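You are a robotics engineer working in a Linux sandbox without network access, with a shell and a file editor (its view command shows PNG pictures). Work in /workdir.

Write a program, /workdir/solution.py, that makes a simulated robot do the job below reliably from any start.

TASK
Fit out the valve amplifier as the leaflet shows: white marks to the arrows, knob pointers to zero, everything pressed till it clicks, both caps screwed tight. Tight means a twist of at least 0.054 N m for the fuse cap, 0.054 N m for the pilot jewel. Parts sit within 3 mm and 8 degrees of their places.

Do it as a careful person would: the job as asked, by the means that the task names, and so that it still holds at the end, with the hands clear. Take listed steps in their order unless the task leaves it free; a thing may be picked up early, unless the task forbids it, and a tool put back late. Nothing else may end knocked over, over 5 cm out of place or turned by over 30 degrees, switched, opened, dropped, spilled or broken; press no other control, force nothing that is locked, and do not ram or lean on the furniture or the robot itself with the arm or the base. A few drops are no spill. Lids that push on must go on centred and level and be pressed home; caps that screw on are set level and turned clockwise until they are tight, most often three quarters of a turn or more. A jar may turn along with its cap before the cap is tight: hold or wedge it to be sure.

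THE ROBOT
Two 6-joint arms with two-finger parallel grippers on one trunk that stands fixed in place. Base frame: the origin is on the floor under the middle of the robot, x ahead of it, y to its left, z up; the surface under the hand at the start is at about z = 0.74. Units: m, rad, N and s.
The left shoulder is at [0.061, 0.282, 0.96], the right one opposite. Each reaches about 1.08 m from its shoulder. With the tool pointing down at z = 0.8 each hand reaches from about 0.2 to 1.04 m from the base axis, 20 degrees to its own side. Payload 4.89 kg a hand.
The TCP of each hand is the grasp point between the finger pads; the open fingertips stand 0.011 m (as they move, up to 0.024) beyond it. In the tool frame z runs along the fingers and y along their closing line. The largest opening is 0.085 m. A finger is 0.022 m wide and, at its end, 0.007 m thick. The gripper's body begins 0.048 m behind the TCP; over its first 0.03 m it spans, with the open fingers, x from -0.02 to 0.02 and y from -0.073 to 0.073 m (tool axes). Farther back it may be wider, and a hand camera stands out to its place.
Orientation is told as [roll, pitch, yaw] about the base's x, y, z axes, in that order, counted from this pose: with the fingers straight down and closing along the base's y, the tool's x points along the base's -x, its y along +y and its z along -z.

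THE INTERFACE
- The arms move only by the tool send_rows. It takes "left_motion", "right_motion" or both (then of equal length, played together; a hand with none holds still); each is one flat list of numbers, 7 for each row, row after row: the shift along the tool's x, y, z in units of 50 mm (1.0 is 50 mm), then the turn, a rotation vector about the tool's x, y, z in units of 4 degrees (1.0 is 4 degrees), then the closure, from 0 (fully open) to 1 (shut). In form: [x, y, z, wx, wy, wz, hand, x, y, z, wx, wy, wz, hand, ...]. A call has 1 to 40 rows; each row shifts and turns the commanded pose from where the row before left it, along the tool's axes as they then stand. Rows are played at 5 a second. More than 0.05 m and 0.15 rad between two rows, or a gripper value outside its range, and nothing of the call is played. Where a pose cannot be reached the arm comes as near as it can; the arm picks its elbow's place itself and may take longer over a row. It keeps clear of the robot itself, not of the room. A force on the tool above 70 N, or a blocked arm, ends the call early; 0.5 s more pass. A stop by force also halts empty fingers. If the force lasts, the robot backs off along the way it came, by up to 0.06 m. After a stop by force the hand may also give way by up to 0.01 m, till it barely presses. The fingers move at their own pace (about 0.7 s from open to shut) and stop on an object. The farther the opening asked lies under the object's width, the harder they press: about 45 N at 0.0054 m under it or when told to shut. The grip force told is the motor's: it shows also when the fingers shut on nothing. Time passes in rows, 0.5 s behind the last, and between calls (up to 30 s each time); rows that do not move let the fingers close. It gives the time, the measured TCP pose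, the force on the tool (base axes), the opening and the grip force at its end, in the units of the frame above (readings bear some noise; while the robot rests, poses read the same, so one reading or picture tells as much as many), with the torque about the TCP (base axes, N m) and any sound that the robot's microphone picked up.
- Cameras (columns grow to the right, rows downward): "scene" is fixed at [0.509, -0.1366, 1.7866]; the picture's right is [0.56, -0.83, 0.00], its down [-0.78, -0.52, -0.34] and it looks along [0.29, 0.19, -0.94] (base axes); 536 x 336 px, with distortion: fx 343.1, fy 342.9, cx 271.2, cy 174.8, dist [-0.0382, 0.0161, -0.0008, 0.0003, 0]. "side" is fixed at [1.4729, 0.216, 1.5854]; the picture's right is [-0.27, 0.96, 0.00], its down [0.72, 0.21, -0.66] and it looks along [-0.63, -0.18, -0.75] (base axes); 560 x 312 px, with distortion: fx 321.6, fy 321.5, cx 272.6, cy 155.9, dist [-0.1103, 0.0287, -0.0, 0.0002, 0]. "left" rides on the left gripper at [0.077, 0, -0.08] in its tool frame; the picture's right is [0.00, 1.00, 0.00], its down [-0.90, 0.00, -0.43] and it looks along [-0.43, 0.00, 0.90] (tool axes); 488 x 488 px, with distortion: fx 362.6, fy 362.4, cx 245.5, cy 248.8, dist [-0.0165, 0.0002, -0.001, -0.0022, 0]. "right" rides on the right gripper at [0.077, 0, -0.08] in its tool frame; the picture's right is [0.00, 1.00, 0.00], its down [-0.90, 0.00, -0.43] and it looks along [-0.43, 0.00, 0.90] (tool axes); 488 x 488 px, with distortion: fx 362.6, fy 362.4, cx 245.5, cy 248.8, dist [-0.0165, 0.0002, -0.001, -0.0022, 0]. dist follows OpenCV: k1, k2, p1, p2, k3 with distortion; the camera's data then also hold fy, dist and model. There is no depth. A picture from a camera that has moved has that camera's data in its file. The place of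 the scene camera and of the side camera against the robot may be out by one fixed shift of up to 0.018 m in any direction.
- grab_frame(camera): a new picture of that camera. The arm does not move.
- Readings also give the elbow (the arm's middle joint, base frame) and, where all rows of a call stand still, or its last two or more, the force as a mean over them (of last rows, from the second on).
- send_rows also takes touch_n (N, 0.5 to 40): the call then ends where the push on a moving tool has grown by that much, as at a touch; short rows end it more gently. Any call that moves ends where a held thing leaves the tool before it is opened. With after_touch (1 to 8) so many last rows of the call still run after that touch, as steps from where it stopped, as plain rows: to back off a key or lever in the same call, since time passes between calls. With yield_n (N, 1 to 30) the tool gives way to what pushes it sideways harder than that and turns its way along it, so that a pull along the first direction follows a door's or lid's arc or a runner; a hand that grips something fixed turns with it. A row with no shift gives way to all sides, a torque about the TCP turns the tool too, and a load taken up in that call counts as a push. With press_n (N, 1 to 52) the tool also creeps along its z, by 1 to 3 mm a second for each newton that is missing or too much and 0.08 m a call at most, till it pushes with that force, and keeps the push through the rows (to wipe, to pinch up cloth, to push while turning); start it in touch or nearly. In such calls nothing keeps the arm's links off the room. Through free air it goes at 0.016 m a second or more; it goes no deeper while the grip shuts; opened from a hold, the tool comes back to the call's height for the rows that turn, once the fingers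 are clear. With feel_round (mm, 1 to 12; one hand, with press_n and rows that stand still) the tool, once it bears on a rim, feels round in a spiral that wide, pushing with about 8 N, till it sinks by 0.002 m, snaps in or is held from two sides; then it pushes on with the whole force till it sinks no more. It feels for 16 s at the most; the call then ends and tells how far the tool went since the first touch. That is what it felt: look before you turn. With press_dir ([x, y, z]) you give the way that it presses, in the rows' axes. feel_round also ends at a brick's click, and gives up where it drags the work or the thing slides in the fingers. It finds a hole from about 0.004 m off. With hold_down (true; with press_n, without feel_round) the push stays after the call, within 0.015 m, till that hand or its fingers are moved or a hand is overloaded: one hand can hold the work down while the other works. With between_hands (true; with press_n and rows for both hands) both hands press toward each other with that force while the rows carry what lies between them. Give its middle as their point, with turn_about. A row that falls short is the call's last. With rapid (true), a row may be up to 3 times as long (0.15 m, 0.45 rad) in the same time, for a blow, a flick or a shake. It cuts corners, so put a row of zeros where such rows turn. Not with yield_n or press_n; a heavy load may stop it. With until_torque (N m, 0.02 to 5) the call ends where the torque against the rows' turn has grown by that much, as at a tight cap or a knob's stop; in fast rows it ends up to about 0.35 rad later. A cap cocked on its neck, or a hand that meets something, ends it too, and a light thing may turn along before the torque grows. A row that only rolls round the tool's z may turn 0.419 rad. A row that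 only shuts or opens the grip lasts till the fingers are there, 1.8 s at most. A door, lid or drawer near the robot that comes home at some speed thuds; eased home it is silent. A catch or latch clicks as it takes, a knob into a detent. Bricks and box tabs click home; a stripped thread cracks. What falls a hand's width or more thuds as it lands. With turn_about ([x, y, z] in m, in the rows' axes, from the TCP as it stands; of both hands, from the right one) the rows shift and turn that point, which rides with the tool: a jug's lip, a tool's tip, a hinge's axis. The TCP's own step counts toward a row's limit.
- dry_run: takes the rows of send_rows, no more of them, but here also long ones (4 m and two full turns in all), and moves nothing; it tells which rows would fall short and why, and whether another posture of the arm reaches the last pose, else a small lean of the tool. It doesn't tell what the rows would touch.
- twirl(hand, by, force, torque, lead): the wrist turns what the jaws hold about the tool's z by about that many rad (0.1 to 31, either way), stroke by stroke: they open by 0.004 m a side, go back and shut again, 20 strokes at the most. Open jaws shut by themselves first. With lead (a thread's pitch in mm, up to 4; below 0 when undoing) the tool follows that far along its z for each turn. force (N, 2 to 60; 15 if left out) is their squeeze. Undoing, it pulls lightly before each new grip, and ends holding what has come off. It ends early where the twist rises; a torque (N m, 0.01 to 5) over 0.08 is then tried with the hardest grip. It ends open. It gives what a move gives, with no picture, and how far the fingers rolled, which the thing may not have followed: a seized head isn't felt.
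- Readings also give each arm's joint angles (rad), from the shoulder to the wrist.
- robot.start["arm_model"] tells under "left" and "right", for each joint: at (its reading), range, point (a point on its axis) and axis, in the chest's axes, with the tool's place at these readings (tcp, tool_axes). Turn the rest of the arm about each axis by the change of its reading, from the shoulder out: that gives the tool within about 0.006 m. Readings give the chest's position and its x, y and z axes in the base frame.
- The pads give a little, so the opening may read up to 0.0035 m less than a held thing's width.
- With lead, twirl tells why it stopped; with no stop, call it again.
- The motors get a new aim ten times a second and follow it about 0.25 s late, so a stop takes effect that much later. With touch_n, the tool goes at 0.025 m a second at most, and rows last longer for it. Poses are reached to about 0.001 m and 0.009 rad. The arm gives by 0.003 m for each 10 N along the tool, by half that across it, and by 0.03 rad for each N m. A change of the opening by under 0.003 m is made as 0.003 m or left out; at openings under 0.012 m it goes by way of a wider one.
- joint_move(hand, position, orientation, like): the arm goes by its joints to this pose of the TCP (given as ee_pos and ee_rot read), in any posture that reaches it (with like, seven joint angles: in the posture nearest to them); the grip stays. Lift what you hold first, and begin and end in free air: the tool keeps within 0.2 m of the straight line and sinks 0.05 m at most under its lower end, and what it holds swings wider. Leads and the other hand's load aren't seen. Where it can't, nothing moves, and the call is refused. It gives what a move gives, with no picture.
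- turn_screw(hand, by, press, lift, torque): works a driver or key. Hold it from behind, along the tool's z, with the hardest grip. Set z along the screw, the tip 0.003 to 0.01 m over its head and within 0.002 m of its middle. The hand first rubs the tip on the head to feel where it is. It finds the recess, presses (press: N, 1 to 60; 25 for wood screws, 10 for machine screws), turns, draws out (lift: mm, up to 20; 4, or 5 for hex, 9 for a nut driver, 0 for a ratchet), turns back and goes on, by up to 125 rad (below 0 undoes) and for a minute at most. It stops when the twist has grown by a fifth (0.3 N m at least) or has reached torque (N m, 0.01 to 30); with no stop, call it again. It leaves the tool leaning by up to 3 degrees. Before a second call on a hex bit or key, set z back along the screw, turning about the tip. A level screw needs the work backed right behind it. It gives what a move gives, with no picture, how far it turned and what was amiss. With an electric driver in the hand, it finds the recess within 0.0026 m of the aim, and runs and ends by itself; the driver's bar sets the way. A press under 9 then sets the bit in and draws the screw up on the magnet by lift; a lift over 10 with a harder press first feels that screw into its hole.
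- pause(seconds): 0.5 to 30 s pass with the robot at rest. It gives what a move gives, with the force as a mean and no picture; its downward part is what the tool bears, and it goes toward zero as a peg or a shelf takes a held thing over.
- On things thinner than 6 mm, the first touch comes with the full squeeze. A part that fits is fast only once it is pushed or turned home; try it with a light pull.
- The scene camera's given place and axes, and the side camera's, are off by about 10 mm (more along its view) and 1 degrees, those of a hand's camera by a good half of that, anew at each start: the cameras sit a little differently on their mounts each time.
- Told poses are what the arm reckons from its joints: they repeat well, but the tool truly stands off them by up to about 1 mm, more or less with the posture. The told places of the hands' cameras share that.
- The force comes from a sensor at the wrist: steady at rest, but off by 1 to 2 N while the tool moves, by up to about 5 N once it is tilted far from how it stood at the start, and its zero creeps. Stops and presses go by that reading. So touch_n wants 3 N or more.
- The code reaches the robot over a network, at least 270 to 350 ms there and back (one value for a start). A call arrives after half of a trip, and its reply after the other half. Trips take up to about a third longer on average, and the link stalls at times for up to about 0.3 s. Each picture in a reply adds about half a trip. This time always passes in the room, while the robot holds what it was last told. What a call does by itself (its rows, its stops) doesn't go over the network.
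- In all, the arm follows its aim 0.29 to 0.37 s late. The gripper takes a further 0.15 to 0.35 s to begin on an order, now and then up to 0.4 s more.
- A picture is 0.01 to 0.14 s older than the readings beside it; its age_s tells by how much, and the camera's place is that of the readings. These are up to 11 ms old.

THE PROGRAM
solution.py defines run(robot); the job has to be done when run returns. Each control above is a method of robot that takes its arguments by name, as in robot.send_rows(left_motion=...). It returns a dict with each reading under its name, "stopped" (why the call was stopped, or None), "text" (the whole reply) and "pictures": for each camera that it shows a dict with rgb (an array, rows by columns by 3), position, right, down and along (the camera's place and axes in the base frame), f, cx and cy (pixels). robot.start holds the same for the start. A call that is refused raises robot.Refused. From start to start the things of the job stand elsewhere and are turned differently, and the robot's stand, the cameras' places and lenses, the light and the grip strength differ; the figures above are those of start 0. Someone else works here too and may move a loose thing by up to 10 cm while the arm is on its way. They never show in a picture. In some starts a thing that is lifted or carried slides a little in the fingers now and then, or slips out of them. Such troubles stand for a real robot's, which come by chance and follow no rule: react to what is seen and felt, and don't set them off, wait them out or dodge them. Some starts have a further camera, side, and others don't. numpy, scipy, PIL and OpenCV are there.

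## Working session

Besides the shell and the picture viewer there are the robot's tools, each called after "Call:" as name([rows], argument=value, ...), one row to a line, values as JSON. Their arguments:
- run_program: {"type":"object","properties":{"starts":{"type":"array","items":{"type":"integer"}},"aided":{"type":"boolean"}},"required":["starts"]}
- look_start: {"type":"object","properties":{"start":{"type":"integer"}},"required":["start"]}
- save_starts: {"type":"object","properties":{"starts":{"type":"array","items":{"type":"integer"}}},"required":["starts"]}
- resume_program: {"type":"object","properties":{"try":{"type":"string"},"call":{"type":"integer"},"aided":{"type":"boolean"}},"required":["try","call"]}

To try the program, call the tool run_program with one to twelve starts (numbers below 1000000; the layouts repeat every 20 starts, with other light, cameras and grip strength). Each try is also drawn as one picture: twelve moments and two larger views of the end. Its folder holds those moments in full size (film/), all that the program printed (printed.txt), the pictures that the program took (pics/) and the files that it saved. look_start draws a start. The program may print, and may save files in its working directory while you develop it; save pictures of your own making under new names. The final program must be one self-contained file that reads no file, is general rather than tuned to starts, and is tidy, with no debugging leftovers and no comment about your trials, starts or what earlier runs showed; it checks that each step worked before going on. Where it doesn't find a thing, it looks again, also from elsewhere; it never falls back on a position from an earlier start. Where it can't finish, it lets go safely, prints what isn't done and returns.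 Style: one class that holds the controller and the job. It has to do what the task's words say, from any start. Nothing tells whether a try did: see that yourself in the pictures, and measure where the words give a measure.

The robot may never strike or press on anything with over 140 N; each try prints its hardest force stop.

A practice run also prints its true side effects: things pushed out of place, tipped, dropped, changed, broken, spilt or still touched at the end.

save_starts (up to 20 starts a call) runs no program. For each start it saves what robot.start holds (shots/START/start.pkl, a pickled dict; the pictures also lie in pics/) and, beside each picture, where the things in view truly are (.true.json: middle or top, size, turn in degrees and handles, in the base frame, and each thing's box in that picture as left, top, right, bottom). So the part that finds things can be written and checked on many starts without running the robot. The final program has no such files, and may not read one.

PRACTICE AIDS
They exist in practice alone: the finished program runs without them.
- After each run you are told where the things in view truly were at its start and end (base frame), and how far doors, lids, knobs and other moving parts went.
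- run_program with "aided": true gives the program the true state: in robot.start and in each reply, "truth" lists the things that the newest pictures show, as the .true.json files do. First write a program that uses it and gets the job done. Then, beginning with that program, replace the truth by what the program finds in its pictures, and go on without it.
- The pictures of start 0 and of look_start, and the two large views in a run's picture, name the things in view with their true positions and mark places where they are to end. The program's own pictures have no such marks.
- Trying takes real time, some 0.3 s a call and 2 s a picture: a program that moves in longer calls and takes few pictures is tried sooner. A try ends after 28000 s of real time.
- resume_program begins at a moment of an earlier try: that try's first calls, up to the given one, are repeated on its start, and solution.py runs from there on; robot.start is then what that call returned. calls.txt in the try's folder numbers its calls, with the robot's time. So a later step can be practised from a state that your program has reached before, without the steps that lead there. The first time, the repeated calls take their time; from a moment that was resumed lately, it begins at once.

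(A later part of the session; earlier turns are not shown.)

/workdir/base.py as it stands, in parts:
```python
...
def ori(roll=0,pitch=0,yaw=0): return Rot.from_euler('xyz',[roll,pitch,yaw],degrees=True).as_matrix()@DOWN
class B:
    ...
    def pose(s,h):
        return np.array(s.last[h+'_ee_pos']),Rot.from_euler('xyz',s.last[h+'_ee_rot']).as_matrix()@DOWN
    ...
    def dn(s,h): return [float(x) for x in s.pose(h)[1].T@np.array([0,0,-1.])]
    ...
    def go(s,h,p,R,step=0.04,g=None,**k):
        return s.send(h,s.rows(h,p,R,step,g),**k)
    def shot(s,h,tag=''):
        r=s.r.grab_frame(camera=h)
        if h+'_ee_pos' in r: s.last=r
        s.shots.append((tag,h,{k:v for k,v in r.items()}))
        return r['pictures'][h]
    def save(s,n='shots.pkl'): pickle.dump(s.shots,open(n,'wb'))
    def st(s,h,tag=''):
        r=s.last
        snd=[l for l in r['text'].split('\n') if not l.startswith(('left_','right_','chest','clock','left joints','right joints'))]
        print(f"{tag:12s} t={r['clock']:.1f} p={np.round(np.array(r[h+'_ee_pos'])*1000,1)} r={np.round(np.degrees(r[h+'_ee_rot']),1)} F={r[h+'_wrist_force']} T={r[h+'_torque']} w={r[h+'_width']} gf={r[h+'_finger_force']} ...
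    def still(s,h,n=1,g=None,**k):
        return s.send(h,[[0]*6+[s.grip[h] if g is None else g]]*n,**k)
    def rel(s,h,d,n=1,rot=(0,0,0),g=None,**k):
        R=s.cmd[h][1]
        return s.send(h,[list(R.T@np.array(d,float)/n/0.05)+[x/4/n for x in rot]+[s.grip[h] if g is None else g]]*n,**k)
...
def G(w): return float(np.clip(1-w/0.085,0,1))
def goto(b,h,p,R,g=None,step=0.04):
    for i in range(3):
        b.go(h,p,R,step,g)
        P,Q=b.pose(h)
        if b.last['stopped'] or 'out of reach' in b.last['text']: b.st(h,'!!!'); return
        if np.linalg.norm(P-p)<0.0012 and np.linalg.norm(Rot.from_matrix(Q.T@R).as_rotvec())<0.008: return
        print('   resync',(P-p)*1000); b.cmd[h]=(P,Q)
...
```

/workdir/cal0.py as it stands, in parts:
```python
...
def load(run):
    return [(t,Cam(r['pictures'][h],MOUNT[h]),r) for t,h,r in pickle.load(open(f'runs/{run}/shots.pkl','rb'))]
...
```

View /workdir/v/a.png

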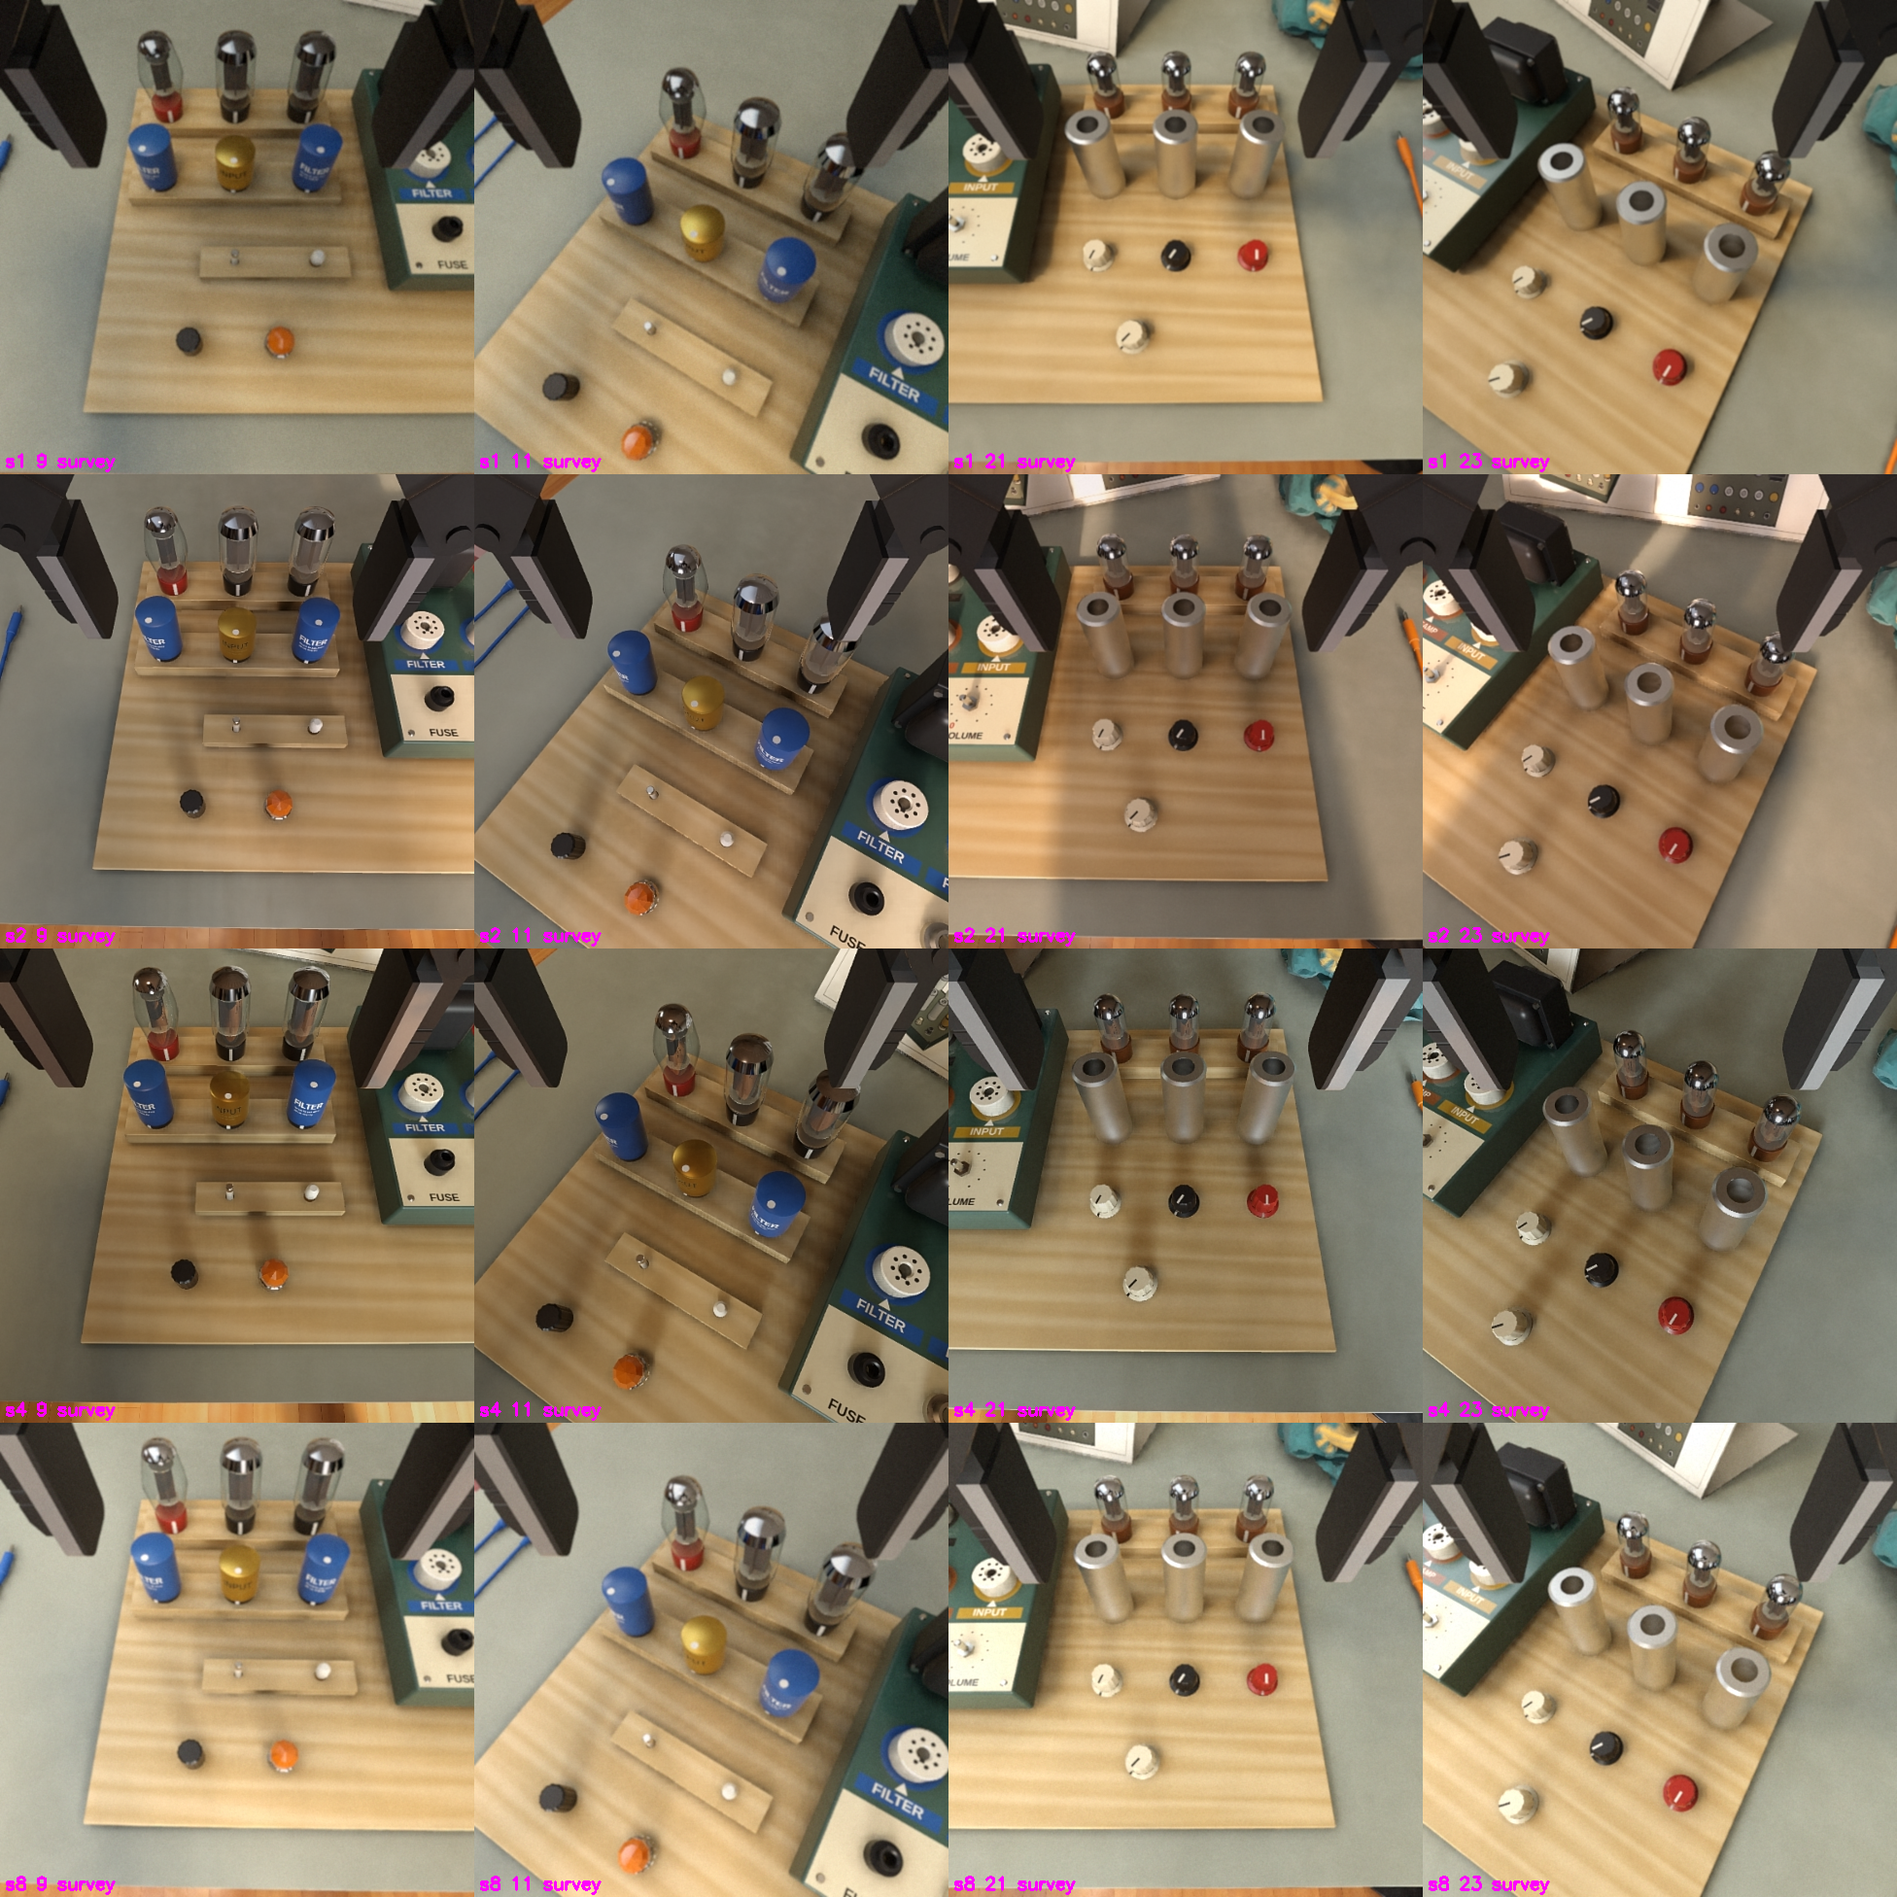

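```bash
cd /workdir && python -c "
import pickle
S=pickle.load(open('runs/010_start1/shots.pkl','rb'))
for i in (9,21): 
    for t in S[i][2]['truth']: print(t)
print(S[9][2]['text']); print({k:v for k,v in S[9][2]['pictures']['left'].items() if k!='rgb'})
"; tail -5 runs/009_start0/calls.txt | cut -c1-200; ls runs/010_start1
```

```text
{'name': 'mains fuse', 'centre': [0.758, 0.335, 0.765], 'size': [0.006, 0.006, 0.032], 'yaw': -90.0, 'tilt': 0, 'foot_top_z': [0.749, 0.781]}
{'name': 'rectifier valve', 'centre': [0.925, 0.405, 0.802], 'size': [0.042, 0.041, 0.101], 'yaw': -75.0, 'tilt': 0, 'foot_top_z': [0.752, 0.853]}
{'name': 'power valve', 'centre': [0.925, 0.265, 0.802], 'size': [0.037, 0.036, 0.101], 'yaw': -75.0, 'tilt': 0, 'foot_top_z': [0.752, 0.853]}
{'name': 'power valve', 'centre': [0.925, 0.335, 0.802], 'size': [0.037, 0.036, 0.101], 'yaw': -89.0, 'tilt': 0, 'foot_top_z': [0.752, 0.853]}
{'name': 'can capacitor', 'centre': [0.84, 0.265, 0.787], 'size': [0.034, 0.034, 0.071], 'yaw': -101.0, 'tilt': 0, 'foot_top_z': [0.752, 0.823]}
{'name': 'can capacitor', 'centre': [0.84, 0.405, 0.787], 'size': [0.034, 0.034, 0.071], 'yaw': -112.0, 'tilt': 0, 'foot_top_z': [0.752, 0.823]}
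{'name': 'input transformer', 'centre': [0.84, 0.335, 0.78], 'size': [0.034, 0.034, 0.057], 'yaw': -96.0, 'tilt': 0, 'foot_top_z': [0.752, 0.809]}
{'name': 'preamp valve', 'centre': [0.925, -0.225, 0.791], 'size': [0.032, 0.032, 0.078], 'yaw': -95.0, 'tilt': 0, 'foot_top_z': [0.752, 0.83]}
{'name': 'preamp valve', 'centre': [0.925, -0.295, 0.791], 'size': [0.032, 0.032, 0.078], 'yaw': -113.0, 'tilt': 0, 'foot_top_z': [0.752, 0.83]}
{'name': 'preamp valve', 'centre': [0.925, -0.365, 0.791], 'size': [0.032, 0.032, 0.078], 'yaw': -113.0, 'tilt': 0, 'foot_top_z': [0.752, 0.83]}
{'name': 'valve shield', 'centre': [0.84, -0.225, 0.791], 'size': [0.037, 0.036, 0.085], 'yaw': -90.0, 'tilt': 0, 'foot_top_z': [0.749, 0.834]}
{'name': 'valve shield', 'centre': [0.84, -0.295, 0.791], 'size': [0.037, 0.036, 0.085], 'yaw': -90.0, 'tilt': 0, 'foot_top_z': [0.749, 0.834]}
{'name': 'valve shield', 'centre': [0.84, -0.365, 0.791], 'size': [0.037, 0.036, 0.085], 'yaw': -90.0, 'tilt': 0, 'foot_top_z': [0.749, 0.834]}
{'name': 'pilot bulb', 'centre': [0.758, 0.265, 0.763], 'size': [0.011, 0.011, 0.028], 'yaw': -90.0, 'tilt': 0, 'foot_top_z': [0.749, 0.777]}
{'name': 'fuse cap', 'centre': [0.69, 0.37, 0.762], 'size': [0.019, 0.019, 0.026], 'yaw': -90.0, 'tilt': 0, 'foot_top_z': [0.749, 0.775]}
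{'name': 'pilot jewel', 'centre': [0.69, 0.3, 0.764], 'size': [0.022, 0.023, 0.03], 'yaw': -90.0, 'tilt': 0, 'foot_top_z': [0.749, 0.779]}
{'name': 'mains fuse', 'centre': [0.758, 0.335, 0.765], 'size': [0.006, 0.006, 0.032], 'yaw': -90.0, 'tilt': 0, 'foot_top_z': [0.749, 0.781]}
{'name': 'rectifier valve', 'centre': [0.925, 0.405, 0.802], 'size': [0.042, 0.041, 0.101], 'yaw': -75.0, 'tilt': 0, 'foot_top_z': [0.752, 0.853]}
{'name': 'power valve', 'centre': [0.925, 0.265, 0.802], 'size': [0.037, 0.036, 0.101], 'yaw': -75.0, 'tilt': 0, 'foot_top_z': [0.752, 0.853]}
{'name': 'power valve', 'centre': [0.925, 0.335, 0.802], 'size': [0.037, 0.036, 0.101], 'yaw': -89.0, 'tilt': 0, 'foot_top_z': [0.752, 0.853]}
{'name': 'can capacitor', 'centre': [0.84, 0.265, 0.787], 'size': [0.034, 0.034, 0.071], 'yaw': -101.0, 'tilt': 0, 'foot_top_z': [0.752, 0.823]}
{'name': 'can capacitor', 'centre': [0.84, 0.405, 0.787], 'size': [0.034, 0.034, 0.071], 'yaw': -112.0, 'tilt': 0, 'foot_top_z': [0.752, 0.823]}
{'name': 'input transformer', 'centre': [0.84, 0.335, 0.78], 'size': [0.034, 0.034, 0.057], 'yaw': -96.0, 'tilt': 0, 'foot_top_z': [0.752, 0.809]}
{'name': 'preamp valve', 'centre': [0.925, -0.225, 0.791], 'size': [0.032, 0.032, 0.078], 'yaw': -95.0, 'tilt': 0, 'foot_top_z': [0.752, 0.83]}
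{'name': 'preamp valve', 'centre': [0.925, -0.295, 0.791], 'size': [0.032, 0.032, 0.078], 'yaw': -113.0, 'tilt': 0, 'foot_top_z': [0.752, 0.83]}
{'name': 'preamp valve', 'centre': [0.925, -0.365, 0.791], 'size': [0.032, 0.032, 0.078], 'yaw': -113.0, 'tilt': 0, 'foot_top_z': [0.752, 0.83]}
{'name': 'valve shield', 'centre': [0.84, -0.225, 0.791], 'size': [0.037, 0.036, 0.085], 'yaw': -90.0, 'tilt': 0, 'foot_top_z': [0.749, 0.834]}
{'name': 'valve shield', 'centre': [0.84, -0.295, 0.791], 'size': [0.037, 0.036, 0.085], 'yaw': -90.0, 'tilt': 0, 'foot_top_z': [0.749, 0.834]}
{'name': 'valve shield', 'centre': [0.84, -0.365, 0.791], 'size': [0.037, 0.036, 0.085], 'yaw': -90.0, 'tilt': 0, 'foot_top_z': [0.749, 0.834]}
{'name': 'pilot bulb', 'centre': [0.758, 0.265, 0.763], 'size': [0.011, 0.011, 0.028], 'yaw': -90.0, 'tilt': 0, 'foot_top_z': [0.749, 0.777]}
{'name': 'fuse cap', 'centre': [0.69, 0.37, 0.762], 'size': [0.019, 0.019, 0.026], 'yaw': -90.0, 'tilt': 0, 'foot_top_z': [0.749, 0.775]}
{'name': 'pilot jewel', 'centre': [0.69, 0.3, 0.764], 'size': [0.022, 0.023, 0.03], 'yaw': -90.0, 'tilt': 0, 'foot_top_z': [0.749, 0.779]}
taken
{'position': array([0.6424, 0.3359, 1.0504]), 'right': array([-0.0032,  1.    , -0.0055]), 'down': array([0.9018, 0.0052, 0.4322]), 'along': array([ 0.4322, -0.0036, -0.9018]), 'f': 362.6, 'cx': 245.5, 'cy': 248.8, 'fy': 362.4, 'dist': array([-0.0165,  0.0002, -0.001 , -0.0022,  0.    ]), 'model': 'radial', 'age_s': 0.04}
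127 325.5 s send_rows
128 327.2 s send_rows
129 328.6 s send_rows
130 329.0 s grab_frame
131 329.5 s grab_frame
calls.txt
film
film.png
pics
printed.txt
shots.pkl
solution.py
```

```bash
cd /workdir && cat > x7.py <<'EOF'
LOG=open('log.txt','w')
import builtins
def print(*a): builtins.print(*a,file=LOG); LOG.flush()
def near(r,name,p):
    c=[t for t in r.get('truth',[]) if name in t['name']]
    c=[t for t in c if np.linalg.norm(np.array(t['centre'][:2])-p[:2])<0.13]
    return min(c,key=lambda t:np.linalg.norm(np.array(t['centre'])-p)) if c else None
def pic(b,h,name,tag,p,held=False):
    b.shot(h,name+' '+tag); r=b.shots[-1][2]; r['state']={k:v for k,v in b.last.items() if k not in('pictures','truth')}
    t=near(r,name,np.array(p))
    P,R=b.pose(h)
    if t: print('   TRUE',name,tag,np.array(t['centre'])*1000,t['yaw'],t['tilt'],'rel',np.round((np.array(t['centre'])-P)*1000,1) if held else '','w',b.last[h+'_width'])
    return t
def part(b,h,name,src,yaw,w,tilt,dst,dz,force,lift,via=None):
    src=np.array(src); R=ori(0,-tilt,yaw); hi=max(src[2]+0.1,0.95 if src[0]>0.8 else 0)
    if name=='shield': hi=0.97
    b.go(h,[min(src[0],0.86)-0.03,src[1],max(hi,b.pose(h)[0][2])],R,0.048,G(w+0.014))
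    for k in range(3):
        for dy in (-35,35):
            Rv=ori(0,-tilt,dy); b.go(h,src+[0,0,0.075]-Rot.from_euler('z',dy,degrees=True).apply([0.025,0,0]),Rv,0.048); pic(b,h,name,f'look{dy}',src)
        b.go(h,src+[0,0,0.05],R); t=pic(b,h,name,'above',src)
        if t is None or np.linalg.norm(np.array(t['centre'][:2])-src[:2])<0.003: break
        print('EVENT moved',name,src,t); src[:2]=t['centre'][:2]
    b.go(h,src,R,0.01,touch_n=5); t=pic(b,h,name,'at',src)
    if b.last['stopped'] or t and np.linalg.norm(np.array(t['centre'][:2])-src[:2])>0.003: print('EVENT moved late',name,t); b.go(h,src+[0,0,0.1],R); return
    b.still(h,1,g=1); b.st(h,name+' grip'); pic(b,h,name,'grip',src,True)
    def ok(tag):
        b.st(h,tag); pic(b,h,name,tag,b.pose(h)[0],True)
        if b.last[h+'_width']<w-0.004 or b.last['stopped']:
            print('EVENT lost',name,tag); b.last=b.r.pause(seconds=2); b.st(h,'after'); b.shot('scene',name+' lost'); print([t for t in b.shots[-1][2]['truth'] if name in t['name']])
            b.still(h,1,g=0); b.go(h,[0.8,b.pose(h)[0][1],1.0],ori()); b.shot(h,name+' lost'); return False
        return True
    b.rel(h,[0,0,0.03],2)
    if not ok('up30'): return
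    z=src[2]+dz
    b.go(h,[min(src[0],0.87) if name!='shield' else src[0],src[1],src[2]+lift],R)
    if not ok('lift'): return
    R=ori(0,-tilt,0)
    if via: b.go(h,via,R)
    if not b.last['stopped']: b.go(h,[dst[0]-0.05*(tilt>0 and name!='shield'),dst[1],max(z+0.045,src[2]+lift if name=='shield' else 0.88)],R)
    if not ok('carried'): return
    goto(b,h,[dst[0],dst[1],z+{'shield':0.09}.get(name,0.022 if tilt else 0.006)],R)
    if not ok('over'): return
    b.rel(h,[0,0,-0.1 if name=='shield' else -0.03],20,touch_n=3); b.st(h,'touch')
    for f in force:
        b.still(h,8,press_n=f,press_dir=b.dn(h)); b.st(h,f'press{f}')
        if 'snap' in b.last['text'] or 'click' in b.last['text']: break
    pic(b,h,name,'pressed',b.pose(h)[0],True)
    if force==(4,):
        for k in range(3):
            b.last=b.r.twirl(hand=h,by=8,force=15,torque=0.07,lead=1.5); b.st(h,'twirl'); b.cmd[h]=b.pose(h)
            if 'twist' in b.last['text']: break
        b.grip[h]=G(w+0.01)
    else:
        b.still(h,4,press_n=1,press_dir=b.dn(h)); b.st(h,'eased')
        b.still(h,1,g=G(w+0.008))
    b.rel(h,[0,0,0.04],2); b.st(h,'up'); b.cmd[h]=b.pose(h); pic(b,h,name,'done',b.pose(h)[0])
    b.rel(h,[-0.05*(tilt>0),0,0.04],2)
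def run(robot):
    b=B(robot); h='left'; F=(8,22,28)
    for hh,sg in (('left',1),('right',-1)): b.go(hh,[0.7,0.33*sg,1.03],ori(),0.048)
    try:
        for a in [('power',(0.925,0.265,0.841),15,0.036,30,(0.918,-0.05),0.047,F,0.16,(0.85,0.12,0.995)),
              ('power',(0.925,0.335,0.841),1,0.036,30,(0.918,0.012),0.047,F,0.16,(0.85,0.12,0.995)),
              ('rect',(0.925,0.405,0.83),15,0.041,28,(0.918,0.075),0.047,F,0.16,(0.85,0.12,0.985)),
              ('input',(0.84,0.335,0.808),-6,0.034,25,(0.838,-0.13),0.047,F,0.10,(0.80,0.2,0.93)),
              ('can',(0.84,0.265,0.82),-11,0.034,15,(0.838,0.11),0.047,F,0.10),
              ('can',(0.84,0.405,0.82),-22,0.034,15,(0.838,0.17),0.047,F,0.10)]: part(b,h,*a)
        b.go(h,[0.7,0.33,1.0],ori()); h='right'
        for y,yaw,d in ((-0.225,-5,0.05),(-0.295,-23,-0.01),(-0.365,-23,-0.07)):
            part(b,h,'preamp',(0.925,y,0.824),yaw,0.029,12,(0.838,d),0.047,F,0.11,(0.79,-0.2,0.95))
        for y,d in ((-0.225,0.05),(-0.295,-0.01),(-0.365,-0.07)):
            part(b,h,'shield',(0.84,y,0.83),0,0.036,15,(0.838,d),0.048,F,0.15)
        b.go(h,[0.7,-0.33,1.0],ori()); h='left'
        part(b,h,'bulb',(0.758,0.265,0.790),0,0.011,0,(0.77,0.12),0.8085-0.749,(4,8,14,20),0.09)
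        part(b,h,'mains',(0.758,0.335,0.795),0,0.0063,0,(0.77,0.17),0.813-0.749,(4,8,14),0.09)
        part(b,h,'jewel',(0.69,0.30,0.777),0,0.022,0,(0.77,0.12),0.828-0.749,(4,),0.10)
        part(b,h,'fuse cap',(0.69,0.37,0.780),0,0.019,0,(0.77,0.17),0.835-0.749,(4,),0.10)
        b.go(h,[0.7,0.33,1.0],ori()); h='right'
        for src,yaw,d in (((0.76,-0.365,0.779),25,0.06),((0.76,-0.225,0.779),8,0.0),((0.69,-0.26,0.779),-15,-0.06),((0.76,-0.295,0.779),0,-0.12)):
            part(b,h,'knob',src,yaw,0.022,0,(0.77,d),0.8115-0.749,(4,8,22),0.09)
        b.go(h,[0.75,-0.02,0.97],ori()); b.shot(h,'end')
        b.go(h,[0.7,-0.33,1.0],ori())
    finally: b.save()
EOF
cat base.py x7.py > solution.py
```

```text
(no output)
```

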